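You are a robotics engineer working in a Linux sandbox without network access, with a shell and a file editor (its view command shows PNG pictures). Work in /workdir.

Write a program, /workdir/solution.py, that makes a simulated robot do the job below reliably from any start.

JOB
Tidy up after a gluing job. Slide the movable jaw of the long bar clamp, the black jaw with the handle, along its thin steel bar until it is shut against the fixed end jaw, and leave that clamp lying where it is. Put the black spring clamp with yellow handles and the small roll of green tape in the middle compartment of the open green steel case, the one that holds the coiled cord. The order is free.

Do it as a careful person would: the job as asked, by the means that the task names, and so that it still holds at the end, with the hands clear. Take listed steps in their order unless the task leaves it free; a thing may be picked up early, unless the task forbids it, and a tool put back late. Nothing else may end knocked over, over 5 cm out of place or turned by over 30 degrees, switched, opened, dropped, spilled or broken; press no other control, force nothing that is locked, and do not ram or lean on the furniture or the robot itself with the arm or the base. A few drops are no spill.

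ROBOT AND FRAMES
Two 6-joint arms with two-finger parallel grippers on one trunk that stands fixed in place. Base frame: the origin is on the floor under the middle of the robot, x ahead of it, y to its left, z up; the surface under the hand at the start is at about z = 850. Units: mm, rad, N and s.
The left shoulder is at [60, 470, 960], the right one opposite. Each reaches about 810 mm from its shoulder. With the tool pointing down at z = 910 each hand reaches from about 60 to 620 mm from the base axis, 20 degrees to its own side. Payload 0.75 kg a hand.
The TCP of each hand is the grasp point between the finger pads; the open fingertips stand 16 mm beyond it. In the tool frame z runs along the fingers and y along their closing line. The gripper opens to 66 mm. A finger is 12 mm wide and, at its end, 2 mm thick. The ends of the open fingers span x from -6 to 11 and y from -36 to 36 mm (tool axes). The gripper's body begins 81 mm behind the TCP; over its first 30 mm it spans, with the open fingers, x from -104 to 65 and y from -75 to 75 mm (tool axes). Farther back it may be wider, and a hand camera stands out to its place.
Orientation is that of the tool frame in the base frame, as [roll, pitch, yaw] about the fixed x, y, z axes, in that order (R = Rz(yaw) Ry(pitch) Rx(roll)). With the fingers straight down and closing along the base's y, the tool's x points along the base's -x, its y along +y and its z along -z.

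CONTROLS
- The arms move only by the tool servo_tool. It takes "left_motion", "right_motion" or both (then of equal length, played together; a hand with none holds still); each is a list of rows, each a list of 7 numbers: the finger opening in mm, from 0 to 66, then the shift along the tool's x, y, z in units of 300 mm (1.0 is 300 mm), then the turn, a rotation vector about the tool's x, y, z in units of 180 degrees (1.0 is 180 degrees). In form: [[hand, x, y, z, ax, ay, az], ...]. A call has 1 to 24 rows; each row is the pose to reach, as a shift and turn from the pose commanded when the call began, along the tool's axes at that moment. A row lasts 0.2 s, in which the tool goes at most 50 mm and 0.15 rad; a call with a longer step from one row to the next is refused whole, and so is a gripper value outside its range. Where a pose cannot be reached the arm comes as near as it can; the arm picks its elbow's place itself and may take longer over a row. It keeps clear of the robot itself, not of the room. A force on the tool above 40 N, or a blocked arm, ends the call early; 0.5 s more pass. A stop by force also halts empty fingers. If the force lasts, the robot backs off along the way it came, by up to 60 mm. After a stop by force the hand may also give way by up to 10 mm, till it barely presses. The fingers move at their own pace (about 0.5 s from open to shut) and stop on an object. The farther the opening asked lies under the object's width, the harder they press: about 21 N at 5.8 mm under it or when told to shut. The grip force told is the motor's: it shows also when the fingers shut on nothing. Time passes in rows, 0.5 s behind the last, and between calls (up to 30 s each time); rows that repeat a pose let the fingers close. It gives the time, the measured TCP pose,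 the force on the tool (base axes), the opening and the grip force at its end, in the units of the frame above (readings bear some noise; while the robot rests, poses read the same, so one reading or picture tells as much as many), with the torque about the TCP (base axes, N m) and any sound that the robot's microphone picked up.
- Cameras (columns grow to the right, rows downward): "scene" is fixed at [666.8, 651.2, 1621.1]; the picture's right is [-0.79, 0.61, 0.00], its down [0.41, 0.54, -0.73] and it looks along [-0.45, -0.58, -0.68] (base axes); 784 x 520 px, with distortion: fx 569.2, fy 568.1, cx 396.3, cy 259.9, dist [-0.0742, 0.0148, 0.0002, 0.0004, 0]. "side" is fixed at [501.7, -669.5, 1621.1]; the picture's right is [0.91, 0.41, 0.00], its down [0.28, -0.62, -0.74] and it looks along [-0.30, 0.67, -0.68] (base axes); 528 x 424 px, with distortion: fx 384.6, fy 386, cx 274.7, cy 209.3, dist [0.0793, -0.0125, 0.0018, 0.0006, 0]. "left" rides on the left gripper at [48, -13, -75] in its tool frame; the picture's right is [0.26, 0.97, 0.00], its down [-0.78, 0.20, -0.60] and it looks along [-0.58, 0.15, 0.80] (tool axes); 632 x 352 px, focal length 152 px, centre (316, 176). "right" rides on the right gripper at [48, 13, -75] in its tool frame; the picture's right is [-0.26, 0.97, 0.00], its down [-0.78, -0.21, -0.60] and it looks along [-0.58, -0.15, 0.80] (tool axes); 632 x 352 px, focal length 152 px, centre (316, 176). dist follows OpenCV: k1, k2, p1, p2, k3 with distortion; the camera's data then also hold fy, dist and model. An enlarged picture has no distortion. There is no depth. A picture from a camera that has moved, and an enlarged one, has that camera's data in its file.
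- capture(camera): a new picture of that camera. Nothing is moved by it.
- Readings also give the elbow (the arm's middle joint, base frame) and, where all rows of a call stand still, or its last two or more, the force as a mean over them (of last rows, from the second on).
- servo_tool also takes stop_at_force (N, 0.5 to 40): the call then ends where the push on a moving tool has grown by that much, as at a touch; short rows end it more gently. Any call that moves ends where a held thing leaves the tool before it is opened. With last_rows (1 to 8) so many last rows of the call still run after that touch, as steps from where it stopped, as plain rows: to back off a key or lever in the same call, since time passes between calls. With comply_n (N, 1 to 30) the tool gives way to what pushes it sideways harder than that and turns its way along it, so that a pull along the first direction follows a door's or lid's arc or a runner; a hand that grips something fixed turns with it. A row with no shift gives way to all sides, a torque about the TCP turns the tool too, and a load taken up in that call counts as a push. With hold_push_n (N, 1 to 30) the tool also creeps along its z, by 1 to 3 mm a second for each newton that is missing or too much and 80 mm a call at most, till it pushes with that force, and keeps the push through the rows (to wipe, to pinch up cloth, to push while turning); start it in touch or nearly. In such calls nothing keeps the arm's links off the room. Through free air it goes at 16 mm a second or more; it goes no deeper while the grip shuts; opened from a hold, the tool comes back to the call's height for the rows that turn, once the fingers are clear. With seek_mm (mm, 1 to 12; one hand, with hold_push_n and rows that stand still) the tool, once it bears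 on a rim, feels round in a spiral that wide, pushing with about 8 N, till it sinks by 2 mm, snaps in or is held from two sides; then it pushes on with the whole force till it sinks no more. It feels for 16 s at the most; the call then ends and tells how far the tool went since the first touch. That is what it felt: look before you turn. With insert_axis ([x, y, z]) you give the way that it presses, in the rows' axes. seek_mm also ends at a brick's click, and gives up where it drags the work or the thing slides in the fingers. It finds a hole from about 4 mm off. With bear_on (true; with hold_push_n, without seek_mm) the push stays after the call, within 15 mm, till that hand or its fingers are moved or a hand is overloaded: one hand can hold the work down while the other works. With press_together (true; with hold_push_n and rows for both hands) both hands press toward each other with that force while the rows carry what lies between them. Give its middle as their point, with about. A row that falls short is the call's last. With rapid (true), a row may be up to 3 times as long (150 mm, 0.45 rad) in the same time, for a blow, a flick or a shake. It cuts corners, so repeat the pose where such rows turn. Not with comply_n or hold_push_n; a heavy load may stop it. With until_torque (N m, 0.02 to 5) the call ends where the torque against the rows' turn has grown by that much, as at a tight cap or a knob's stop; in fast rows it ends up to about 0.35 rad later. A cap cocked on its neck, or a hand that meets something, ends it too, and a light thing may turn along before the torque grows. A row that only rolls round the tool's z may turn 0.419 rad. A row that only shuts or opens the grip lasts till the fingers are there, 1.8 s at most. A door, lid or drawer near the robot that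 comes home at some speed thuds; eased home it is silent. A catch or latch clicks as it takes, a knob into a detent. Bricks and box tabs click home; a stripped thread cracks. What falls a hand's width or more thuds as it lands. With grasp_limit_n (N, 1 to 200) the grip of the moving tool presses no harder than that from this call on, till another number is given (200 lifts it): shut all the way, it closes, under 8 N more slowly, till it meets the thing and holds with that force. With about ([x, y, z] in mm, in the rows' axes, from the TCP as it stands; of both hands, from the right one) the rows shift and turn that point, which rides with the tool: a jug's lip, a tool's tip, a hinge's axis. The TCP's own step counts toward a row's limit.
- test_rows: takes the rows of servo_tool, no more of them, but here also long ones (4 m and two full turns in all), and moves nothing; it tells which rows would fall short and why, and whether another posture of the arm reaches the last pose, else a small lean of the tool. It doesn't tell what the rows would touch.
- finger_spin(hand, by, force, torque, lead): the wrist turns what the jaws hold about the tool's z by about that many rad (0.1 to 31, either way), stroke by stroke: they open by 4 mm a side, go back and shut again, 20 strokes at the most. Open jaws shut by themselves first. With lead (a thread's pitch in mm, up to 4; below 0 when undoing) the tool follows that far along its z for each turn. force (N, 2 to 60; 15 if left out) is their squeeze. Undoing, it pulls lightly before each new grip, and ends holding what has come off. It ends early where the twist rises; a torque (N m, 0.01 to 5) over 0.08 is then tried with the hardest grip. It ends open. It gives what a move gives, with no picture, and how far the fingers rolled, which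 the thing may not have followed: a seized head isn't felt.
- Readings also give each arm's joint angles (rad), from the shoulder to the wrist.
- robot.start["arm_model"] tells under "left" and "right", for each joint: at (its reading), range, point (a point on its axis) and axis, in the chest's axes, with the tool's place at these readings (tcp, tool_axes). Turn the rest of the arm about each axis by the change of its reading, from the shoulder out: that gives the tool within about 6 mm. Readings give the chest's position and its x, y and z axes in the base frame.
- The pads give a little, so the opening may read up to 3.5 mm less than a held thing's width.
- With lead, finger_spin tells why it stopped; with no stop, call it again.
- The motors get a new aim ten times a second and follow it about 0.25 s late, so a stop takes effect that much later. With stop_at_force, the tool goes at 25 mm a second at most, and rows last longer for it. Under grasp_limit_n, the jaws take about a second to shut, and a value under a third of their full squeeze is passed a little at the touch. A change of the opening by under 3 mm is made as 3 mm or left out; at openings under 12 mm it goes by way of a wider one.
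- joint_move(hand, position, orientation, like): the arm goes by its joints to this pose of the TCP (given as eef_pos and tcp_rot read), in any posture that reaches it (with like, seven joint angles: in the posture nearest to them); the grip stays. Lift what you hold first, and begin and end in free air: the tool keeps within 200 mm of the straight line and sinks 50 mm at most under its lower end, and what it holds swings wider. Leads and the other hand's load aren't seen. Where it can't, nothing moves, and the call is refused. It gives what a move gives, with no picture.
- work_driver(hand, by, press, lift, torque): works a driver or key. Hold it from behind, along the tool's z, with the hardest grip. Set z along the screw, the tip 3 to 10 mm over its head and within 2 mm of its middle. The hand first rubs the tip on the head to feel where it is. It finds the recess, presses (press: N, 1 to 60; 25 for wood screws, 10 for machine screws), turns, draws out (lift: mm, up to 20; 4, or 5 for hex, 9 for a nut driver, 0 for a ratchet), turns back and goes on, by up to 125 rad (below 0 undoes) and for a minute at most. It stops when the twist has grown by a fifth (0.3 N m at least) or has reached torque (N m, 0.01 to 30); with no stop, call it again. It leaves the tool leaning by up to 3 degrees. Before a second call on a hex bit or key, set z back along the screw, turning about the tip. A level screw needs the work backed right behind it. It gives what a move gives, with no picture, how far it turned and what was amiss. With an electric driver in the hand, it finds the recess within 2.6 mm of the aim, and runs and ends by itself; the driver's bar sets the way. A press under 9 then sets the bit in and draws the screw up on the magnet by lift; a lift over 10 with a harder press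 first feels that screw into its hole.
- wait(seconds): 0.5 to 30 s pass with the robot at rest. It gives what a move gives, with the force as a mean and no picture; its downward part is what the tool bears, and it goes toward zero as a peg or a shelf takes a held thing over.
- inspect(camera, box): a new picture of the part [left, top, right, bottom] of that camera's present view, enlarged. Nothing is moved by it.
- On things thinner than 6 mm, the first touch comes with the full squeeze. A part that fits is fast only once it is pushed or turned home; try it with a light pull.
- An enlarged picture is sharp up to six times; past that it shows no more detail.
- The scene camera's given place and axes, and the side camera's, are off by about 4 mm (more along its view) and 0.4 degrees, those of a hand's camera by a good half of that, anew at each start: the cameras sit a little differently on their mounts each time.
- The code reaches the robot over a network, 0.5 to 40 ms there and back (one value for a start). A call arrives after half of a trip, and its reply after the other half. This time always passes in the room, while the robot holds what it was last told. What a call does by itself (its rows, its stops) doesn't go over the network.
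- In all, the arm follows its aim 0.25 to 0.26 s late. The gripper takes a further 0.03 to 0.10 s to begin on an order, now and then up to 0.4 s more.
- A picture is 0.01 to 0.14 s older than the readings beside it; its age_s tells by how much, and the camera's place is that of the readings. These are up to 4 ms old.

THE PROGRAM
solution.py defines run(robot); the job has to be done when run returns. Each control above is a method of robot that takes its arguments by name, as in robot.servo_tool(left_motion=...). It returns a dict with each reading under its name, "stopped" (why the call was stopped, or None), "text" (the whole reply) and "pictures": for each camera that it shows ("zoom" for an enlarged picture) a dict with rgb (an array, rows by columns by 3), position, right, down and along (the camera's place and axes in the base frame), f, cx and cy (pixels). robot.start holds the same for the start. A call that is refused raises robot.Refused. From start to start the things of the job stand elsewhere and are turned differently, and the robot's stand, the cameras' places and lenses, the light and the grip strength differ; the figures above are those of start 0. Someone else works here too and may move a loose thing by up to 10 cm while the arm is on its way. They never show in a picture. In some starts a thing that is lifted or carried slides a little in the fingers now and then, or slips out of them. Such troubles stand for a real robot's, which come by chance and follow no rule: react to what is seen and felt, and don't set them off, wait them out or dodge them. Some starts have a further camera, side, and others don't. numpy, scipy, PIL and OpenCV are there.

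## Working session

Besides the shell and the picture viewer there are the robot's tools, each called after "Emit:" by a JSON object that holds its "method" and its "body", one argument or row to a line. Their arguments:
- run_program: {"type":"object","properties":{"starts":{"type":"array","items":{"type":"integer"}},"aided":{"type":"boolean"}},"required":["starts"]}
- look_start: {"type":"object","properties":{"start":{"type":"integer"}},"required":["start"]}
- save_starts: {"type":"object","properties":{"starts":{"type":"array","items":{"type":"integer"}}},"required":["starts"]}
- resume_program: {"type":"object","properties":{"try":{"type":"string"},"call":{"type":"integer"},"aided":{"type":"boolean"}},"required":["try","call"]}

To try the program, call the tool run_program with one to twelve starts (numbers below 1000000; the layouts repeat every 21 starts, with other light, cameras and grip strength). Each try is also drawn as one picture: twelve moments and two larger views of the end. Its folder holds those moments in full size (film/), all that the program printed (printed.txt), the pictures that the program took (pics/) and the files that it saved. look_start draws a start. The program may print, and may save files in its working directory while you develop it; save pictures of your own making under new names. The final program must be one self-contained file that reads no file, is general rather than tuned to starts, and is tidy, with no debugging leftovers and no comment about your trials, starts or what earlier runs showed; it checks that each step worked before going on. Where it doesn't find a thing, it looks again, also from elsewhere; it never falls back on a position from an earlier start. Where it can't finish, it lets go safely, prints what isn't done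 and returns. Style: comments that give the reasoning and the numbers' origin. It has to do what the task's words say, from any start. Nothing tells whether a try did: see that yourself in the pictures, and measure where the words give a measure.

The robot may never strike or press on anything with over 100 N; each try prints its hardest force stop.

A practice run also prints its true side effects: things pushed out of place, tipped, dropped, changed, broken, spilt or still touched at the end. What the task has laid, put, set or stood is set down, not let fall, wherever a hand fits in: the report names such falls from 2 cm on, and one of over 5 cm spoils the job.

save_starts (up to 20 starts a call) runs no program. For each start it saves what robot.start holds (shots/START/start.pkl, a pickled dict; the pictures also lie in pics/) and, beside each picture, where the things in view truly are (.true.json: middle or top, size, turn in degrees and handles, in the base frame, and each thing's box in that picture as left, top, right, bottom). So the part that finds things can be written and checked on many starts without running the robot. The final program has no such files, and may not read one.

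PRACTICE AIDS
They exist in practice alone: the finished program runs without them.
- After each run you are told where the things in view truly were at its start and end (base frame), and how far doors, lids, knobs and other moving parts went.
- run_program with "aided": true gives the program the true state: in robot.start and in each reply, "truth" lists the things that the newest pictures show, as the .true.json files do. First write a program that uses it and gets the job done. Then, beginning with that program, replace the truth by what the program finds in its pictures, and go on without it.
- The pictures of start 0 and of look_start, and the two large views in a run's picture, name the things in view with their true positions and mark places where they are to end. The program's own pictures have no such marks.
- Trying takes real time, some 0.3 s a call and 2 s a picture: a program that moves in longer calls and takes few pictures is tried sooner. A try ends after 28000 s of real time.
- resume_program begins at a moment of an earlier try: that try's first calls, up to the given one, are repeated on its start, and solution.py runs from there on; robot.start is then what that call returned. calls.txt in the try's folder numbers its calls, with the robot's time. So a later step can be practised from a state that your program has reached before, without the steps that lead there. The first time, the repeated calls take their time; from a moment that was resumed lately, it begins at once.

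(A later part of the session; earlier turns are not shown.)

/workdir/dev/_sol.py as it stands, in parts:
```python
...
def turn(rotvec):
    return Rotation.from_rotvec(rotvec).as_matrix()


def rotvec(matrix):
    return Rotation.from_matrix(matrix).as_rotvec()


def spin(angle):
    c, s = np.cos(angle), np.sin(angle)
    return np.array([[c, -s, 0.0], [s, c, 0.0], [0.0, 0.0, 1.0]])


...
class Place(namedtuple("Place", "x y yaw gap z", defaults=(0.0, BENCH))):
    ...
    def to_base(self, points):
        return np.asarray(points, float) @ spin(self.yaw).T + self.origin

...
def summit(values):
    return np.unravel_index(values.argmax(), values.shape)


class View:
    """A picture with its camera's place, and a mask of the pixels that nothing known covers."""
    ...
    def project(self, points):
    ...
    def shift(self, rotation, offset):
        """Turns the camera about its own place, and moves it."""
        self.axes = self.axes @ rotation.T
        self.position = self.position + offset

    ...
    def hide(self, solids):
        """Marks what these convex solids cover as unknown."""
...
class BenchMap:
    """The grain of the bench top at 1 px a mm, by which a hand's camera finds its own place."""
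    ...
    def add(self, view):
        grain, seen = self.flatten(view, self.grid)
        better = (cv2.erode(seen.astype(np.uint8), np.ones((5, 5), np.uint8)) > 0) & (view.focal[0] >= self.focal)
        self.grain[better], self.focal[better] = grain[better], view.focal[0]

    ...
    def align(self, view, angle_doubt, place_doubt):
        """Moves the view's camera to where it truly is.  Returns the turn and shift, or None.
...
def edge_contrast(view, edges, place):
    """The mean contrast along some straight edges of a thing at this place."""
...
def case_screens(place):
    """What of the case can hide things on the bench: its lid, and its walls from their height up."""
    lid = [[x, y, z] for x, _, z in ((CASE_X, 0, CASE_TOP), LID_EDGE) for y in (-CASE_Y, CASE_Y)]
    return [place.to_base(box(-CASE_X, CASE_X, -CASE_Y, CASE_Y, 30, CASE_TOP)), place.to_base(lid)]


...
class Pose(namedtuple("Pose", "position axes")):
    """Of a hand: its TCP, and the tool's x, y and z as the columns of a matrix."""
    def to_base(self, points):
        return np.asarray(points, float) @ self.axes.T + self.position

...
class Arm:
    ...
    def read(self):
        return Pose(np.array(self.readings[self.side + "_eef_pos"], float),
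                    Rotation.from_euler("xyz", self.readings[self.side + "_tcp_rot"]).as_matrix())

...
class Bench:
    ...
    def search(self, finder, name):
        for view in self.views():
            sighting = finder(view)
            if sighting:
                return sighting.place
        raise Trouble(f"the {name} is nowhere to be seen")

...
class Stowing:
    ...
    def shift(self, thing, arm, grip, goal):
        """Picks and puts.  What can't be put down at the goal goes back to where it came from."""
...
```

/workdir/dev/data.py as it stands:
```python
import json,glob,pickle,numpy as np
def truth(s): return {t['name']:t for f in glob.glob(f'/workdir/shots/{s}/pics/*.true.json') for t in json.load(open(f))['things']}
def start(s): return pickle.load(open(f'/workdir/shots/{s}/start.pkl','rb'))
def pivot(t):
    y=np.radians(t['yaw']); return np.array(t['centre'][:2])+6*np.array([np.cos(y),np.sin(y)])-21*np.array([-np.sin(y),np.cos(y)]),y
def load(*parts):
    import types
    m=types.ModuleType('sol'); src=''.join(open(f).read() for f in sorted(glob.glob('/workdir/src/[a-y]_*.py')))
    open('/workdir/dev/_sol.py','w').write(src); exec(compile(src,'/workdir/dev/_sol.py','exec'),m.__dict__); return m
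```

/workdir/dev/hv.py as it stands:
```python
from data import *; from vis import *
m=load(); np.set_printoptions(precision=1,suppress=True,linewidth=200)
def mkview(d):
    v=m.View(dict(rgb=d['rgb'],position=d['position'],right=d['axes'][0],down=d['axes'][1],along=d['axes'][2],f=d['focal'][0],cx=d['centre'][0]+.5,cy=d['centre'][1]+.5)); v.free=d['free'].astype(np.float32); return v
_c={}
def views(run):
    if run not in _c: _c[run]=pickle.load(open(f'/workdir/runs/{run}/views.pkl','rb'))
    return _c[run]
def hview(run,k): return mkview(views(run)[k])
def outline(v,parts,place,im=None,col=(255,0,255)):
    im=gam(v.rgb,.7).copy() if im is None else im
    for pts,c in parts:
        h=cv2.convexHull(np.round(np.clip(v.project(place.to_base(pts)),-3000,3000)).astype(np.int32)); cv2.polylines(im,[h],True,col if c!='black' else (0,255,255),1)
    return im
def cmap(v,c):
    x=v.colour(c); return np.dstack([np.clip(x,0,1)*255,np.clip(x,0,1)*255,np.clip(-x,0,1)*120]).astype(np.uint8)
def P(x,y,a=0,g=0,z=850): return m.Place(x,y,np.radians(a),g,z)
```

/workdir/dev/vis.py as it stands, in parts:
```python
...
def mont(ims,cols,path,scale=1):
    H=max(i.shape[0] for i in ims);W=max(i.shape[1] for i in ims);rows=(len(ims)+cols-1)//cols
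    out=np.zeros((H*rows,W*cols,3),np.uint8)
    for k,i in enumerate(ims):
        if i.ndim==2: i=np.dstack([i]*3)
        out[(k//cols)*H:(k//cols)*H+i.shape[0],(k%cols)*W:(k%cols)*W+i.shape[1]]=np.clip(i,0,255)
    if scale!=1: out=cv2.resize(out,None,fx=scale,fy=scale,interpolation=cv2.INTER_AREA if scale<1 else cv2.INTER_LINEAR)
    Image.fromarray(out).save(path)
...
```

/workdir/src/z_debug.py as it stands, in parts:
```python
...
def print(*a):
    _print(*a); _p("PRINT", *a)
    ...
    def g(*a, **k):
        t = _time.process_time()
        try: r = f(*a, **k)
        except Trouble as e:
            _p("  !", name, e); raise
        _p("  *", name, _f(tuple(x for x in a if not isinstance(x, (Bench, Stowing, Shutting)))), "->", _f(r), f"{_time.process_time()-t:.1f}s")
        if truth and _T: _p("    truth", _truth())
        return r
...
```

View /workdir/dev/tmp.png

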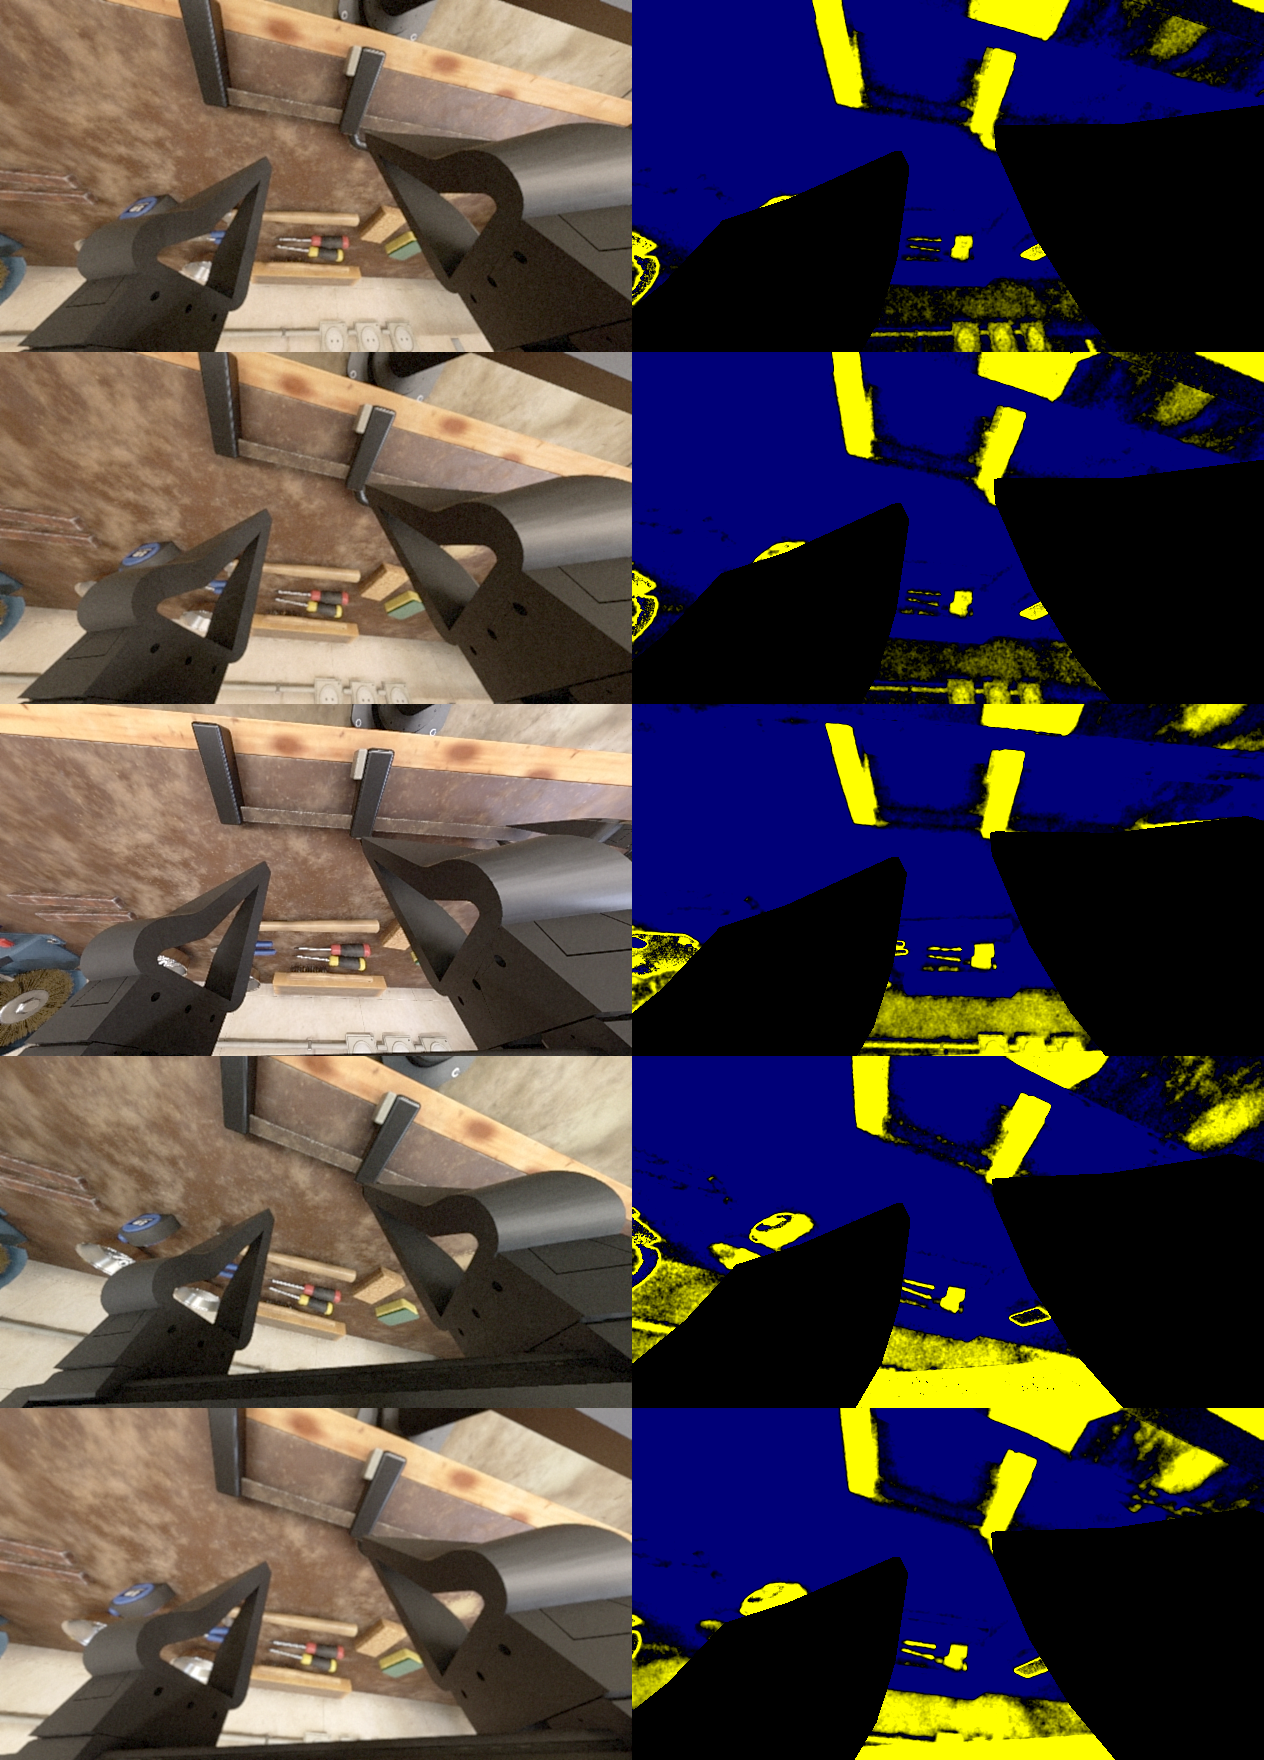

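```bash
cd /workdir && sed -n 166,204p runs/011_start2/log.txt | cut -c1-230; echo; grep -n "stopped\|force" runs/011_start3/log.txt | cut -c1-260 | tail -20
```

```text
  * find_clamp  -> S(P(348.2,-417.5,0.7d,g133.9,z850) m=1.06 sh=0.93) 1.1s
  * measure  -> right 1.6s
    truth T 378,456,869 y-13.0 t7 | S 347,399,885 y2.0 t18 | B 308,-234,864 y0.0 t90 | J 330,-250,864 n100.0 | P 446,355,871 y172.0 t90
  * choose right   -> G([[-34.  193.9  22. ] yaw 0 lean [-0. -0.]] o0 w0) 0.0s
  * choose left   -> G([[  0.  372.   22.4] yaw 90 lean [-11.5  -0. ]] o50 w19) 0.0s
mv l t=145.3 by [ 215.3 -275.1 -169.9] to [[343.5 -45.6 930.4] yaw 91 lean [-12.5  -0.7]] err [-3.  -5.2 -2.7] 0.7d F [-14.   26.2  -6.3] w 50.0 q7 2.63 st 588   
mv l t=146.1 by [3.  5.2 2.7] to [[343.5 -45.6 930.4] yaw 91 lean [-12.5  -0.7]] err [ -0.9   0.6 -17.8] 1.6d F [ 14.1 -25.9   3.5] w 50.0 q7 2.63 st 584   
mv l t=146.8 by [ 0.9 -0.6 17.8] to [[343.5 -45.6 930.4] yaw 91 lean [-12.5  -0.7]] err [ 1.8  1.3 -7.7] 0.6d F [  7.1 -14.4  -3.8] w 50.0 q7 2.63 st 584   
look l #19 fix=True d [ 2.2 -1.6 -0.9] [ 1.   0.1 -0.4] off [-2.3  2.8  4.6] tw [-3.1  4.   0.3]
mv l t=148.0 by [ -4.    0.3 -16.4] to [[343.5 -45.6 905.4] yaw 91 lean [-11.5  -0.1]] err [3.2 0.7 2.5] 0.3d F [ 16.8 -28.9   1.5] w 50.0 q7 2.63 st 578   
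mv l t=148.7 by [-3.2 -0.7 -2.5] to [[343.5 -45.6 905.4] yaw 91 lean [-11.5  -0.1]] err [-0.6 -0.3  0.4] 0.4d F [ 13.4 -24.6  -0.5] w 50.0 q7 2.63 st 577   
mv l t=150.6 by [  0.6   0.3 -33.4] to [[343.5 -45.6 872.4] yaw 91 lean [-11.5  -0.1]] err [ 0.4 -2.  15.2] 1.3d F [  8.8 -14.5   3.6] w 50.0 q7 2.63 st 570   
mv l t=152.2 by [ -0.4   2.  -15.2] to [[343.5 -45.6 872.4] yaw 91 lean [-11.5  -0.1]] err [ 1.5 -1.3  9.1] 1.2d F [ 0.7 -0.2 -1.2] w 50.0 q7 2.63 st 569 stopped in row 2 (left hand): the force on the tool changed by as much as wa
mv l t=153.5 by [-1.5  1.3 -9.1] to [[343.5 -45.6 872.4] yaw 91 lean [-11.5  -0.1]] err [-0.2 -0.5  9.1] 0.8d F [-9.9 18.  -3.1] w 50.0 q7 2.63 st 569 stopped in row 1 (left hand): the force on the tool changed by as much as was a
grip l 50.0 -> 50.0 0.1 [[343.4 -46.1 881.7] yaw 91 lean [-12.2  -0.6]]
mv l t=155.5 by [-0.3 -0.  43. ] to [[343.1 -46.1 924.7] yaw 91 lean [-12.2  -0.6]] err [ -0.9   1.7 -17. ] 1.7d F [-1.2  2.9 -8.8] w 50.0 q7 2.63 st 578   
mv l t=156.5 by [ 0.9 -1.7 17. ] to [[343.1 -46.1 924.7] yaw 91 lean [-12.2  -0.6]] err [-0.1  0.9 -0.6] 0.2d F [ 11.8 -19.6  -1. ] w 50.0 q7 2.63 st 578   
  * release left 50 -> None 0.0s
    truth T 378,456,869 y-13.0 t7 | S 347,399,885 y2.0 t18 | B 308,-234,864 y0.0 t90 | J 330,-250,864 n100.0 | P 446,355,871 y172.0 t90
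  ! take the fingers didn't get hold as they should
PRINT Trying again: the fingers didn't get hold as they should.
  * let_go  -> None 0.0s
    truth T 378,456,869 y-13.0 t7 | S 347,399,885 y2.0 t18 | B 308,-234,864 y0.0 t90 | J 330,-250,864 n100.0 | P 446,355,871 y172.0 t90
mv l t=157.2 by [ 0.  0. 15.] to [[343.  -45.2 939.1] yaw 91 lean [-12.1  -0.6]] err [-0.3  0.  -3.1] 0.0d F [-0.9 -0.2 -8.1] w 50.0 q7 2.63 st 581   
mv l t=161.0 by [-212.7  275.2  164. ] to [[ 130.  230. 1100.] yaw -0 lean [ 0. -0.]] err [-2.5  0.9  7.3] 2.7d F [  3.5 -11.    6. ] w 50.0 q7 1.36 st 418   
mv l t=161.7 by [ 2.5 -0.9 -7.3] to [[ 130.  230. 1100.] yaw -0 lean [ 0. -0.]] err [-1.9  4.5  6.4] 1.5d F [-2.1  2.5 -0.6] w 50.0 q7 1.32 st 417   
mv l t=162.4 by [ 1.9 -4.5 -6.4] to [[ 130.  230. 1100.] yaw -0 lean [ 0. -0.]] err [-0.4  1.6 -0.6] 0.5d F [-1.4  4.6 -1.9] w 50.0 q7 1.32 st 417   
mv r t=163.2 by [-0.9 -5.5 -1.7] to [[ 340.  -318.6 1007. ] yaw 28 lean [ 0. -0.]] err [-1.  -1.3  1.4] 0.5d F [-10.4  -6.5  -5.7] w 65.9 q7 -0.04 st 405   
look r #20 fix=True d [-0.2  0.2 -0.4] [ 0.  -0.2 -0.1] off [-0.2  5.5  0. ] tw [ 2.1 -1.3 -2.7]
  * find_clamp  -> None 0.8s
  ! measure the bar clamp isn't where it was
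PRINT Trying again: the bar clamp isn't where it was.
  * let_go  -> None 0.0s
    truth T 378,456,869 y-13.0 t7 | S 347,399,885 y2.0 t18 | B 308,-234,864 y0.0 t90 | J 330,-250,864 n100.0 | P 446,355,871 y172.0 t90
mv r t=166.4 by [-208.8   89.7   92.1] to [[ 130. -230. 1100.] yaw -0 lean [ 0. -0.]] err [ 1.9 -1.6 -6.4] 1.2d F [ 0.  -3.1 -8.6] w 65.9 q7 1.23 st 419   
mv r t=167.2 by [-1.9  1.6  6.4] to [[ 130. -230. 1100.] yaw -0 lean [ 0. -0.]] err [-0.8  1.1 -1.1] 0.5d F [ 0.8 -2.4 -7.3] w 65.9 q7 1.26 st 423   
  * find_clamp  -> S(P(346.4,-418.6,0.7d,g135.4,z850) m=1.08 sh=0.97) 1.2s
mv r t=170.5 by [209.  -90.  -91.9] to [[ 338.2 -318.9 1007. ] yaw 29 lean [ 0. -0.]] err [-5.5  2.1  1.9] 1.2d F [-11.4  -4.8  -3.8] w 65.9 q7 -0.04 st 404   
mv r t=171.2 by [ 5.5 -2.1 -1.9] to [[ 338.2 -318.9 1007. ] yaw 29 lean [ 0. -0.]] err [ 1.  -0.   0.2] 0.5d F [-11.7  -5.   -4.3] w 65.9 q7 -0.06 st 406   

39:mv l t=39.3 by [ -3.4   1.4 -13.7] to [[379.1 369.4 890.9] yaw -11 lean [11.4 -2.1]] err [1.7 4.5 7.7] 0.9d F [-7.7  4.2  2. ] w 12.9 q7 0.33 st 359 stopped in row 2 (left hand): the force on the tool changed by as much as was asked; the c  
41:mv l t=41.5 by [-0.6 -2.6 -7.2] to [[379.1 369.4 890.9] yaw -11 lean [11.4 -2.1]] err [0.1 2.4 7. ] 0.4d F [-5.6  2.6  2.5] w 12.9 q7 0.32 st 359 stopped in row 1 (left hand): the force on the tool changed by as much as was asked; the c  
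395:mv l t=293.9 by [  0.1  -0.6 -30.6] to [[346.6 -95.9 874.1] yaw -90 lean [-28.6  -0. ]] err [-0.7  0.5 31.3] 0.4d F [-7.2 12.4 -2.8] w 49.9 q7 -0.71 st 567 stopped in row 2 (left hand): the force on the tool changed by as much as was asked; the c  
422:mv l t=314.0 by [  0.2  -0.  -30.9] to [[346.6 -97.  874.1] yaw -90 lean [-22.9   0. ]] err [ 1.3 -1.9  0.8] 0.4d F [-11.   21.5  -4.1] w 49.9 q7 -0.64 st 582 stopped in row 3 (left hand): the force on the tool changed by as much as was asked; the c  
423:mv l t=315.0 by [-1.3  1.9 -0.8] to [[346.6 -97.  874.1] yaw -90 lean [-22.9   0. ]] err [ 0.8 -0.8 -0.2] 0.7d F [-9.2 17.1 -3. ] w 49.9 q7 -0.64 st 581 stopped in row 1 (left hand): the force on the tool changed by as much as was asked; the c  
441:mv l t=323.2 by [-217.9  330.3  169.1] to [[ 130.  230. 1100.] yaw -0 lean [ 0. -0.]] err [ 216.8 -329.3 -162.1] 92.8d F [-17.8  29.   -6.2] w 29.7 q7 -0.63 st 585 stopped in row 2 (left hand): the force on the tool passed its limit at 40 N (the readings  
442:  ! measure the left hand was stopped (stopped in row 2 (left hand): the force on the tool passed its limit at 40 N (the readings are from after the stop); the commanded pose is now the measured one)
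443:PRINT Trying again: the left hand was stopped (stopped in row 2 (left hand): the force on the tool passed its limit at 40 N (the readings are from after the stop); the commanded pose is now the measured one).
465:mv l t=344.0 by [  0.9  -3.9 -21.4] to [[348.2 -97.3 874.1] yaw -90 lean [-28.6   0.1]] err [ 0.3  1.1 21. ] 0.4d F [-9.2 16.1 -4.5] w 49.7 q7 -0.73 st 567 stopped in row 2 (left hand): the force on the tool changed by as much as was asked; the c  
466:mv l t=345.0 by [ -0.3  -1.1 -21. ] to [[348.2 -97.3 874.1] yaw -90 lean [-28.6   0.1]] err [ 0.7 -0.2 19.9] 0.2d F [-0.6 -1.6  0.4] w 49.7 q7 -0.73 st 566 stopped in row 1 (left hand): the force on the tool changed by as much as was asked; the c  
```

```bash
cd /workdir && cat > dev/t_force.py <<'E'
import re,glob,numpy as np,sys
rows=[]
for f in sorted(glob.glob('runs/01*/log.txt')):
    for l in open(f):
        if not l.startswith('mv'): continue
        a=re.findall(r'\[([^\[\]]*)\]',l)
        by=np.array(a[0].split(),float); err=np.array(a[3].split(),float); F=np.array(a[4].split(),float)
        st=float(re.search(r'st (\d+)',l).group(1)); z=float(a[1].split()[2])
        rows.append((*by,*err,*F,st,z,'stopped' in l))
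R=np.array(rows); print(len(R))
for lo,hi in ((250,350),(350,420),(420,480),(480,520),(520,550),(550,570),(570,600)):
    s=(R[:,9]>=lo)&(R[:,9]<hi)
    d=s&(R[:,2]<-5)&(R[:,11]==0); u=s&(R[:,2]>5)
    h=np.hypot(R[s,6],R[s,7])
    print(lo,hi,s.sum(),'Fh p50/95/max',np.percentile(h,[50,95,100]).round(0),'Fz down',np.percentile(R[d,8],[0,50,95,100]).round(1) if d.any() else '', 'errz',np.percentile(R[d,5],[0,50,100]).round(0) if d.any() else '','up',np.percentile(R[u,8],[0,50,100]).round(1) if u.any() else '')
E
python3 dev/t_force.py; sed -n 30,46p runs/011_start3/log.txt | cut -c1-200
```

```text
999
250 350 51 Fh p50/95/max [ 9. 19. 20.] Fz down [4.2 7.  8.6 9.1] errz [-1. -0.  6.] up [-10.9  -9.2  -1.4]
350 420 208 Fh p50/95/max [ 7. 15. 21.] Fz down [-8.6  5.2  7.5 17.9] errz [-3.  2. 16.] up [-11.2  -8.    6.5]
420 480 218 Fh p50/95/max [ 9. 17. 19.] Fz down [-9.4  5.6  8.4  8.7] errz [-3.  0. 13.] up [-11.5  -7.7   7.8]
480 520 36 Fh p50/95/max [14. 18. 19.] Fz down [-8.9 -3.3  6.4  6.5] errz [-5.  2.  9.] up [-9.8 -7.9 -6.4]
520 550 59 Fh p50/95/max [ 6. 22. 24.] Fz down [-9.5  3.2  6.4  7.2] errz [-19.   2.  17.] up [-10.2  -7.8  -0.7]
550 570 141 Fh p50/95/max [ 8. 25. 35.] Fz down [-11.    3.5   6.4   7.2] errz [-6.  2. 25.] up [-11.1  -7.7   2.7]
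570 600 286 Fh p50/95/max [18. 34. 38.] Fz down [-7.5  0.7  6.6  7.3] errz [-10.   1.  29.] up [-9.9 -6.3  5.4]
mv l t=28.8 by [ 85.2 275.2  -2.8] to [[373.3 351.6 994.9] yaw -11 lean [11.4 -2.1]] err [ 3.6 -2.7  2.2] 2.0d F [15.2 -8.4  3.1] w 13.1 q7 0.25 st 410   
mv l t=29.5 by [-3.6  2.7 -2.2] to [[373.3 351.6 994.9] yaw -11 lean [11.4 -2.1]] err [1.  1.9 0.2] 0.7d F [15.4 -6.1  2.4] w 13.1 q7 0.29 st 406   
look l #3 fix=False d [0. 0. 0.] [0. 0. 0.] off [ 1.9  1.9 11.6] tw [-1.  -0.   4.1]
  * fit P(378.2,378.4,40.3d,g0.0,z968) -> S(P(375.6,382.4,40.3d,g0.0,z968) m=0.85 sh=0.71)
mv l t=32.8 by [  1.4  -5.9 -68.2] to [[375.8 347.6 926.9] yaw -11 lean [11.4 -2.1]] err [ 0.3 -1.1 10.6] 1.6d F [ 2.2 -0.3  7.1] w 13.1 q7 0.36 st 378   
mv l t=33.8 by [ -0.3   1.1 -10.6] to [[375.8 347.6 926.9] yaw -11 lean [11.4 -2.1]] err [-0.5 -0.5  0.3] 0.3d F [-0.1 -0.5  5.2] w 13.1 q7 0.35 st 377   
mv l t=35.2 by [ 3.9 22.2 -0.3] to [[379.1 369.4 926.9] yaw -11 lean [11.4 -2.1]] err [-1.6 -2.1 -6.7] 0.8d F [ 7.7 -4.6  0.6] w 13.1 q7 0.30 st 371   
mv l t=36.0 by [1.6 2.1 6.7] to [[379.1 369.4 926.9] yaw -11 lean [11.4 -2.1]] err [-1.8  0.9 -5.4] 1.1d F [ 7.9 -4.1 -8. ] w 13.1 q7 0.29 st 371   
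mv l t=37.8 by [  1.8  -0.9 -30.6] to [[379.1 369.4 890.9] yaw -11 lean [11.4 -2.1]] err [ 3.4 -1.4 13.7] 1.7d F [ 0.8 -3.   7.5] w 13.1 q7 0.31 st 361   
mv l t=39.3 by [ -3.4   1.4 -13.7] to [[379.1 369.4 890.9] yaw -11 lean [11.4 -2.1]] err [1.7 4.5 7.7] 0.9d F [-7.7  4.2  2. ] w 12.9 q7 0.33 st 359 stopped in row 2 (left hand): the force on the tool
mv l t=40.2 by [-1.7 -4.5 -7.7] to [[379.1 369.4 890.9] yaw -11 lean [11.4 -2.1]] err [0.6 2.6 7.2] 0.5d F [-9.   8.4 11. ] w 12.9 q7 0.32 st 359   
mv l t=41.5 by [-0.6 -2.6 -7.2] to [[379.1 369.4 890.9] yaw -11 lean [11.4 -2.1]] err [0.1 2.4 7. ] 0.4d F [-5.6  2.6  2.5] w 12.9 q7 0.32 st 359 stopped in row 1 (left hand): the force on the tool ch
grip l 24.9 -> 24.8 0.0 [[377.6 369.2 897.5] yaw -11 lean [10.8 -1.8]]
mv l t=43.5 by [-1.5 -8.2 43. ] to [[376.1 361.  940.5] yaw -11 lean [10.8 -1.8]] err [-1.5  2.2 -9.7] 1.8d F [ 0.6  1.4 -9.2] w 24.8 q7 0.29 st 378   
mv l t=44.2 by [ 1.5 -2.2  9.7] to [[376.1 361.  940.5] yaw -11 lean [10.8 -1.8]] err [-1.  -0.8  1.1] 0.4d F [ 0.9  0.4 -9.8] w 24.8 q7 0.29 st 378   
  * release left -> None 0.0s
    truth T 375,392,872 y148.0 t10 | S 452,66,862 y151.0 t2 | B 308,-284,864 y0.0 t90 | J 330,-300,864 n100.0 | P 446,305,871 y-160.0 t90
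```

```bash
cd /workdir && cat > dev/t_fix.py <<'E'
import re,glob,numpy as np,sys
for f in sorted(glob.glob(sys.argv[1]+'/log.txt')):
    print(f); last={}; seen=set()
    for l in open(f):
        if l.startswith('mv'):
            a=re.findall(r'\[([^\[\]]*)\]',l); last[l[3]]=(np.array(a[1].split(),float).round(0),re.search(r'yaw (-?\d+)',l).group(1))
        if l.startswith('look l') and 'fix=True' in l:
            key=tuple((last['l'][0]/40).round())
            if key in seen: continue
            seen.add(key); print('  ',l.split()[2],last['l'],l[l.index('off'):].strip())
E
python3 dev/t_fix.py 'runs/011_start[0245]'
```

```text
runs/011_start0/log.txt
   #0 (array([ 402.,  339., 1072.]), '-21') off [ 3.4 -1.5 -2.5] tw [-1.4  1.6  5.4]
   #1 (array([348.,  18., 950.]), '-30') off [12.4  4.  -2.6] tw [0.9 1.9 5.3]
   #2 (array([348.,  17., 905.]), '-30') off [13.1  4.3 -2.7] tw [0.9 2.  5.5]
   #7 (array([451.,  24., 954.]), '-111') off [13.5  3.3 -3.3] tw [0.  2.6 5. ]
   #8 (array([451.,  23., 909.]), '-111') off [13.9  4.  -3.2] tw [0.1 2.4 5.3]
   #9 (array([392.,   1., 932.]), '-70') off [13.2  3.8 -2.9] tw [0.5 1.9 5.2]
   #10 (array([398.,   2., 955.]), '-71') off [12.7  3.  -2. ] tw [1.1 2.8 4.7]
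   #15 (array([ 350., -105.,  932.]), '-90') off [15.3  3.1 -4.9] tw [1.1 3.8 4.4]
runs/011_start2/log.txt
   #0 (array([ 390.,  399., 1072.]), '-12') off [ 0.2 -5.2 -6.3] tw [-1.3  1.7  3.2]
   #1 (array([387.,  96., 950.]), '-10') off [-6.4  3.1  4. ] tw [-4.4  2.9  0.9]
   #2 (array([386.,  95., 905.]), '-10') off [-6.7  3.1  3.7] tw [-4.3  3.3  1.4]
   #5 (array([518.,  79., 956.]), '-63') off [-5.1  7.8  2.1] tw [-4.3  2.6  0. ]
   #6 (array([519.,  78., 911.]), '-63') off [-4.8  7.6  3.3] tw [-4.6  2.5  0.3]
   #13 (array([416.,  40., 928.]), '-62') off [-4.   5.6  5.3] tw [-4.3  2.7  1.4]
   #14 (array([420.,  43., 955.]), '-63') off [-5.1  4.4  5.7] tw [-4.8  3.  -0. ]
   #19 (array([344., -46., 930.]), '91') off [-2.3  2.8  4.6] tw [-3.1  4.   0.3]
runs/011_start4/log.txt
   #0 (array([ 440.,  335., 1072.]), '-20') off [-6.7 -7.7 -2.9] tw [-1.1  1.9  2.4]
   #1 (array([414.,  47., 952.]), '-30') off [-4.3 -1.4 -1.1] tw [0.  1.8 2.5]
   #2 (array([414.,  47., 907.]), '-30') off [-3.8 -1.1 -0.8] tw [-0.   1.7  2.7]
   #13 (array([387., -97., 932.]), '-91') off [-3.4 -1.1 -1.2] tw [0.4 3.2 1.6]
runs/011_start5/log.txt
   #0 (array([ 506.,  450., 1072.]), '-3') off [  0.6   7.3 -15.9] tw [ 2.5  0.3 -1.4]
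   #1 (array([402., 137., 950.]), '-150') off [10.9  5.9  1.5] tw [ 1.7  1.3 -1.6]
   #2 (array([402., 136., 905.]), '-150') off [11.1  6.   1.5] tw [ 1.6  1.4 -1.7]
   #5 (array([610.,  96., 952.]), '-48') off [ 9.6  3.4 -2.2] tw [ 2.1  1.1 -1.4]
   #35 (array([452.,   1., 932.]), '-90') off [9.9 4.8 0. ] tw [ 1.9  0.7 -1.7]
```

```bash
cd /workdir && cat dev/t_bay.py | head -40; grep -h "find_case" runs/011_start*/log.txt
```

```text
import sys; sys.path.insert(0,'dev')
from data import *; from vis import *
m=load()
def mkview(d):
    v=m.View(dict(rgb=d['rgb'],position=d['position'],right=d['axes'][0],down=d['axes'][1],along=d['axes'][2],f=d['focal'][0],cx=d['centre'][0]+.5,cy=d['centre'][1]+.5)); v.free=d['free'].astype(np.float32); return v
if __name__=='__main__':
    V=pickle.load(open('runs/010_start1/views.pkl','rb'))
    case=m.Place(416.0,386.5,np.radians(-.4))
    ims=[]
    for k in (3,10,2,9):
        v=mkview(V[k])
        S=np.array([[m.edge_contrast(v,m.CASE_EDGES,case._replace(x=case.x+dx,y=case.y+dy)) for dy in range(-24,25)] for dx in range(-24,25)])
        i,j=m.summit(S); print(k,i-24,j-24,S.max(),np.median(S))
        c=case._replace(x=case.x+i-24,y=case.y+j-24)
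        im=cv2.resize(gam(v.rgb,.7),None,fx=1.3,fy=1.3)
        for a,b in m.CASE_EDGES:
            for p in v.project(c.to_base(np.linspace(a,b,40))): cv2.circle(im,tuple(int(x) for x in (p+.5)*1.3),1,(255,0,255),-1)
        s=cv2.resize(((S-S.min())/(np.ptp(S))*255).astype(np.uint8),None,fx=3,fy=3,interpolation=0); im[-s.shape[0]:,:s.shape[1]]=s[...,None]
        ims.append(im)
        if k==3:
            o=[]
            for z in (8,34):
                g=c.to_base(m.flat_grid((-160,90,-110,110),z,.3)); o.append(gridded(gam(m.sample(v.rgb,v.project(g)),.7),-160,-110,.3))
            mont(o,2,'dev/tmp2.png')
    mont(ims,2,'dev/tmp.png')
  * find_case  -> S(P(417.5,346.0,0.0d,g0.0,z850) m=0.70 sh=1.00) 2.4s
  * find_case  -> S(P(404.5,402.5,0.4d,g0.0,z850) m=0.88 sh=1.00) 2.3s
  * find_case  -> S(P(413.5,352.0,-0.3d,g0.0,z850) m=0.86 sh=1.00) 2.3s
  * find_case  -> S(P(455.0,341.5,-0.1d,g0.0,z850) m=0.83 sh=1.00) 2.5s
  * find_case  -> S(P(519.0,449.0,-0.6d,g0.0,z850) m=0.92 sh=1.00) 2.2s
  * find_case  -> S(P(416.0,398.5,0.4d,g0.0,z850) m=0.58 sh=1.00) 2.4s
```

```bash
cd /workdir && cat > dev/t1.py <<'E'
from hv import *
import re
def logfix(run,k):
    for l in open(f'runs/{run}/log.txt'):
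        if l.startswith('look') and l.split()[2]==f'#{k}':
            a=re.findall(r'\[([^\[\]]*)\]',l); return np.array(a[2].split(),float),np.radians(np.array(a[3].split(),float))
def case(run):
    for l in open(f'runs/{run}/log.txt'):
        if 'find_case' in l:
            a=re.search(r'P\(([-\d.]+),([-\d.]+),([-\d.]+)d',l); return P(*map(float,a.groups()))
ims=[]
for s in (0,2,3,4,5,6):
    run=f'011_start{s}'; V=views(run); c=case(run)
    pose=m.Pose(*V[0]['pose']); off,tw=logfix(run,0); read=m.Pose(pose.position-off,m.turn(-tw)@pose.axes)
    off1,tw1=logfix(run,1); p1=V[1]['pose'][0]
    b=lambda p:np.arctan2(p[1]-470,p[0]-60)
    tw1=m.spin(b(pose.position)-b(p1))@tw1
    for o,t in ((off,tw),(off1,tw1)):
        v=hview(run,0); cam=(v.position-pose.position)@pose.axes
        new=m.Pose(read.position+o,m.turn(t)@read.axes)
        v.shift(new.axes@pose.axes.T,new.to_base(cam)-v.position)
        im=gam(v.rgb,.7).copy()
        for a,b_ in m.CASE_EDGES:
            for p in v.project(c.to_base(np.linspace(a,b_,40))): cv2.circle(im,tuple(int(x) for x in (p+.5)),1,(255,0,255),-1)
        ims.append(im)
        S=np.array([[m.edge_contrast(v,m.CASE_EDGES,c._replace(x=c.x+dx,y=c.y+dy)) for dy in range(-20,21,2)] for dx in range(-20,21,2)])
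        print(s,o,np.degrees(t),np.array(m.summit(S))*2-20,S.max().round(2))
mont(ims[:8],2,'dev/tmp.png',1)
E
python3 dev/t1.py
```

```text
0 [ 3.4 -1.5 -2.5] [-1.4  1.6  5.4] [-4  0] 0.31
0 [12.4  4.  -2.6] [-0.4  2.1  5.3] [4 8] 0.32
2 [ 0.2 -5.2 -6.3] [-1.3  1.7  3.2] [ 4 10] 0.3
2 [-6.4  3.1  4. ] [-5.3 -0.2  0.9] [10  6] 0.35
3 [ 1.9  1.9 11.6] [-1.  -0.1  4.1] [4 0] 0.36
3 [ 0.5  2.4 -2.8] [-1.9 -1.   4.2] [-4  4] 0.32
4 [-6.7 -7.7 -2.9] [-1.1  1.9  2.4] [-2  0] 0.32
4 [-4.3 -1.4 -1.1] [-0.9  1.6  2.5] [2 6] 0.33
5 [  0.6   7.3 -15.9] [ 2.5  0.3 -1.4] [-10  18] 0.26
5 [10.9  5.9  1.5] [ 0.4  2.1 -1.6] [2 4] 0.39
6 [ 7.1 -2.5 -2.2] [ 3.2 -3.2  3. ] [-2  0] 0.29
6 [  7.4 -12.4  -3.9] [ 3.5 -3.4  2.1] [ -2 -16] 0.28
```

View /workdir/dev/tmp.png

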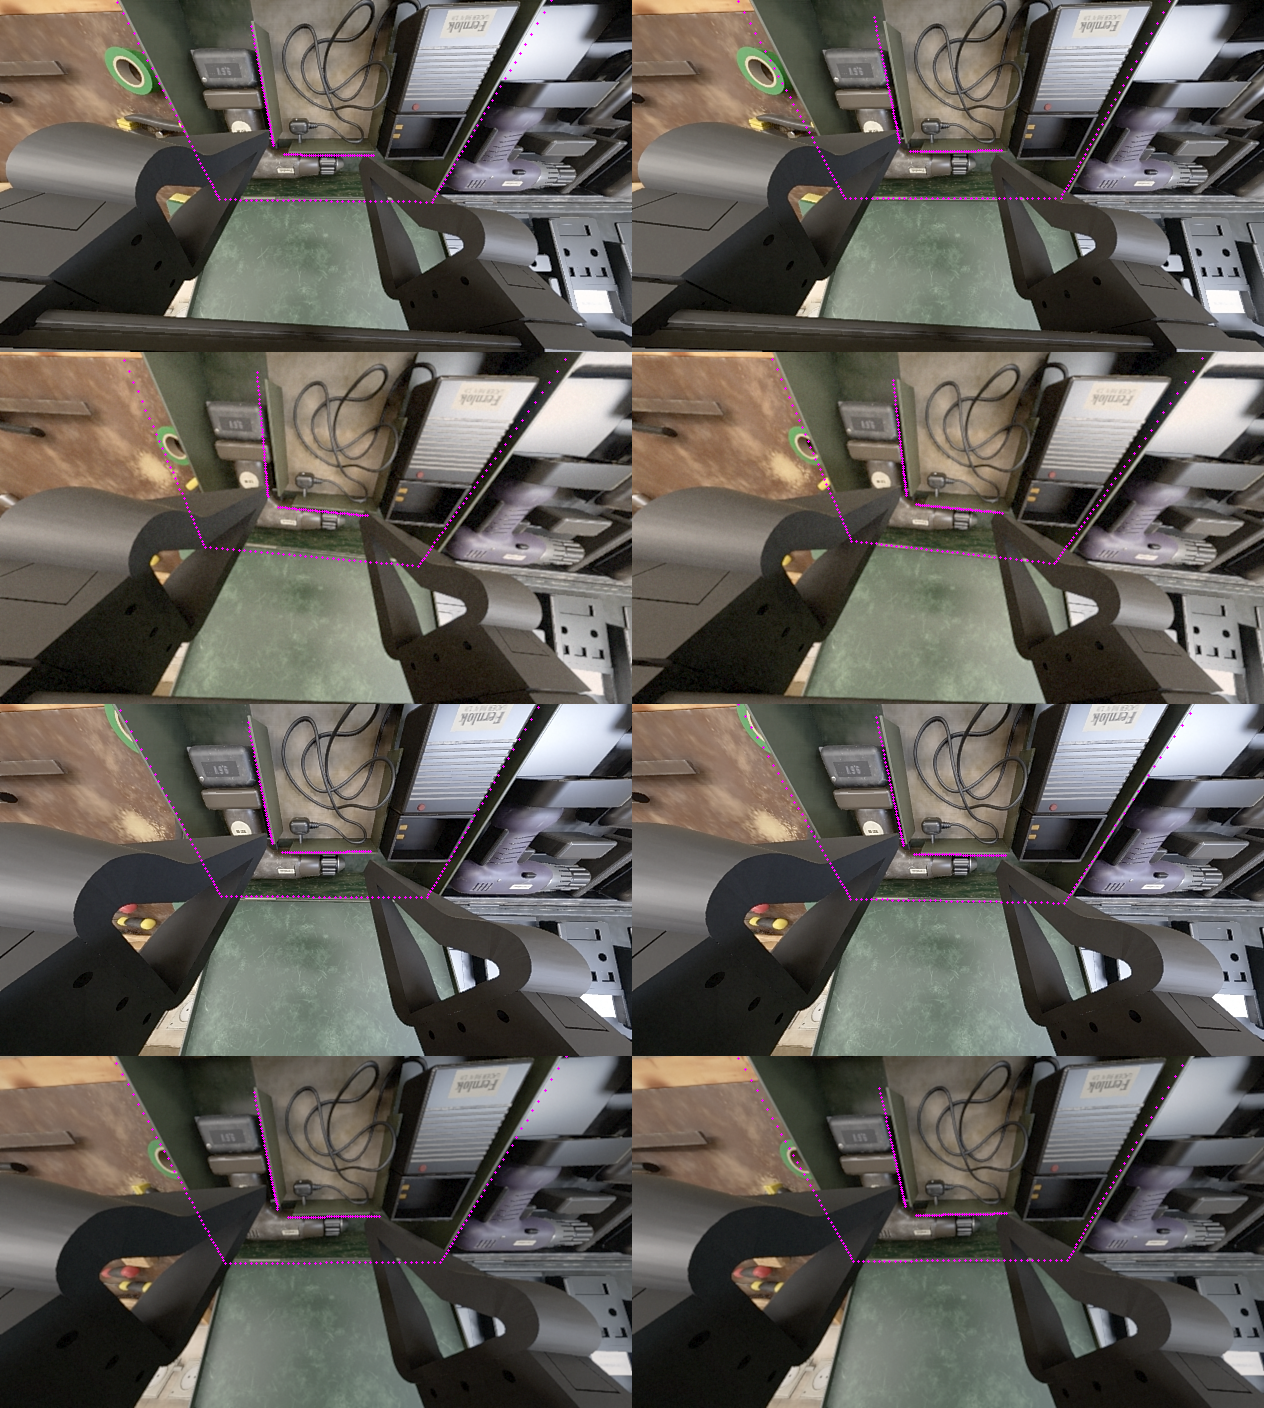

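```bash
cd /workdir && ls runs/011_start5/pics | head -8; cat runs/011_start5/pics/$(ls runs/011_start5/pics | grep scene.json | head -1); cat dev/data.py
```

```text
000_left.json
000_left.png
000_right.json
000_right.png
000_scene.json
000_scene.png
000_side.json
000_side.png
{"position": [574.9, -625.3, 1621.0], "right": [0.9394, 0.3427, 0.0], "down": [0.2233, -0.6121, -0.7586], "along": [-0.26, 0.7126, -0.6516], "f": 473.9, "cx": 396.3, "cy": 259.9, "fy": 473.0, "dist": [-0.0742, 0.0148, 0.0002, 0.0004, 0], "model": "radial", "age_s": 0.046}import json,glob,pickle,numpy as np
def truth(s): return {t['name']:t for f in glob.glob(f'/workdir/shots/{s}/pics/*.true.json') for t in json.load(open(f))['things']}
def start(s): return pickle.load(open(f'/workdir/shots/{s}/start.pkl','rb'))
def pivot(t):
    y=np.radians(t['yaw']); return np.array(t['centre'][:2])+6*np.array([np.cos(y),np.sin(y)])-21*np.array([-np.sin(y),np.cos(y)]),y
def load(*parts):
    import types
    m=types.ModuleType('sol'); src=''.join(open(f).read() for f in sorted(glob.glob('/workdir/src/[a-y]_*.py')))
    open('/workdir/dev/_sol.py','w').write(src); exec(compile(src,'/workdir/dev/_sol.py','exec'),m.__dict__); return m
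```

```bash
cd /workdir && cat >> dev/hv.py <<'E'
import re,os
from PIL import Image
def logfix(run,k):
    for l in open(f'/workdir/runs/{run}/log.txt'):
        if l.startswith('look') and l.split()[2]==f'#{k}':
            a=re.findall(r'\[([^\[\]]*)\]',l); return np.array(a[2].split(),float),np.radians(np.array(a[3].split(),float))
def logged(run,name,n=0):
    L=[l for l in open(f'/workdir/runs/{run}/log.txt') if name in l and 'P(' in l]
    a=re.search(r'P\(([-\d.]+),([-\d.]+),([-\d.]+)d,g([-\d.]+)',L[n].split('->')[-1]); return P(*map(float,a.groups()))
def pic(path):
    d=json.load(open(path[:-4]+'.json')); d['rgb']=np.array(Image.open(path).convert('RGB')); return d
def pics(run,cam): return sorted(glob.glob(f'/workdir/runs/{run}/pics/*_{cam}.png'))
def benchmap(run):
    b=m.BenchMap(); c=logged(run,'find_case')
    for p in pics(run,'scene')[2:3]+pics(run,'zoom')[:2]: b.add(m.View(pic(p)).hide(m.case_screens(c)))
    return b
E
cat > dev/t1.py <<'E'
from hv import *
for s in (0,2,3,4,5,6):
    run=f'011_start{s}'; V=views(run); c=logged(run,'find_case'); B=benchmap(run)
    pose=m.Pose(*V[0]['pose']); off,tw=logfix(run,0); read=m.Pose(pose.position-off,m.turn(-tw)@pose.axes)
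    off1,tw1=logfix(run,1); p1=V[1]['pose'][0]
    b=lambda p:np.arctan2(p[1]-470,p[0]-60)
    tw1=m.spin(b(pose.position)-b(p1))@tw1
    print(s,'old',off,np.degrees(tw))
    for doubts in (None,(0.025,4),(0.02,2),'edges'):
        v=hview(run,0); cam=(v.position-pose.position)@pose.axes
        new=m.Pose(read.position+off1,m.turn(tw1)@read.axes)
        v.shift(new.axes@pose.axes.T,new.to_base(cam)-v.position)
        if doubts=='edges':
            B.align(v,0.02,2)
            from scipy.optimize import minimize
            p0,a0=v.position,v.axes
            def f(x):
                v.position,v.axes=p0,a0; v.shift(m.turn(x[:3]*.005),x[3:]); return -m.edge_contrast(v,m.CASE_EDGES,c)
            rng=np.random.default_rng(0); r=min((minimize(f,rng.normal(0,3,6),method='Powell',options=dict(maxfev=300)) for _ in range(6)),key=lambda r:r.fun); f(r.x)
            ch=None; R=v.axes.T@hview(run,0).axes@pose.axes
        else:
            ch=doubts and B.align(v,*doubts); R=v.axes.T@hview(run,0).axes@pose.axes
        S=np.array([[m.edge_contrast(v,m.CASE_EDGES,c._replace(x=c.x+dx,y=c.y+dy)) for dy in range(-20,21,2)] for dx in range(-20,21,2)])
        print('   ',doubts,bool(ch),v.position-R@cam-read.position,np.degrees(m.rotvec(R@read.axes.T)),np.array(m.summit(S))*2-20,S.max().round(2))
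E
python3 dev/t1.py
```

```text
0 old [ 3.4 -1.5 -2.5] [-1.4  1.6  5.4]
    None False [12.4  4.  -2.6] [-0.4  2.1  5.3] [4 8] 0.32
    (0.025, 4) False [12.4  4.  -2.6] [-0.4  2.1  5.3] [4 8] 0.32
    (0.02, 2) False [12.4  4.  -2.6] [-0.4  2.1  5.3] [4 8] 0.32
    edges False [13.7  0.7 -0.3] [-1.3  4.   5.6] [0 0] 0.36
2 old [ 0.2 -5.2 -6.3] [-1.3  1.7  3.2]
    None False [-6.4  3.1  4. ] [-5.3 -0.2  0.9] [10  6] 0.35
    (0.025, 4) True [-6.8 -0.9  1.8] [-5.8  0.2  0.1] [6 0] 0.34
    (0.02, 2) True [-6.7  0.4  3.1] [-5.8  0.2  0. ] [0 0] 0.35
    edges False [-4.7  0.8  4.4] [-6.  -0.1  0.4] [12  0] 0.38
3 old [ 1.9  1.9 11.6] [-1.  -0.1  4.1]
    None False [ 0.5  2.4 -2.8] [-1.9 -1.   4.2] [-4  4] 0.32
    (0.025, 4) True [ 0.   1.4 -1.7] [-2.4 -0.3  4.3] [-4  0] 0.34
    (0.02, 2) True [-0.2  1.6 -2.8] [-2.5 -0.3  4.3] [-4  0] 0.31
    edges False [ 2.6  2.2 -0.2] [-2.6 -1.3  4.2] [4 0] 0.36
4 old [-6.7 -7.7 -2.9] [-1.1  1.9  2.4]
    None False [-4.3 -1.4 -1.1] [-0.9  1.6  2.5] [2 6] 0.33
    (0.025, 4) True [-4.7 -7.  -1.3] [-1.   2.   2.2] [0 0] 0.33
    (0.02, 2) True [-4.9 -5.2 -1.5] [-1.2  2.   2.2] [0 2] 0.34
    edges False [-5.  -6.1  2. ] [-1.1  2.1  3. ] [0 0] 0.39
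5 old [  0.6   7.3 -15.9] [ 2.5  0.3 -1.4]
    None False [10.9  5.9  1.5] [ 0.4  2.1 -1.6] [2 4] 0.39
    (0.025, 4) False [10.9  5.9  1.5] [ 0.4  2.1 -1.6] [2 4] 0.39
    (0.02, 2) False [10.9  5.9  1.5] [ 0.4  2.1 -1.6] [2 4] 0.39
    edges False [10.6  3.7  2.6] [-0.   2.8 -2.1] [0 0] 0.42
6 old [ 7.1 -2.5 -2.2] [ 3.2 -3.2  3. ]
    None False [  7.4 -12.4  -3.9] [ 3.5 -3.4  2.1] [ -2 -16] 0.28
    (0.025, 4) True [ 8.  -7.7 -1.4] [ 3.5 -3.7  3.5] [ 0 -4] 0.31
    (0.02, 2) True [ 7.8 -9.9 -2.7] [ 3.6 -3.8  3.5] [  0 -14] 0.3
    edges False [ 7.7 -8.7 -1.5] [ 5.5 -3.7  4. ] [0 0] 0.35
```

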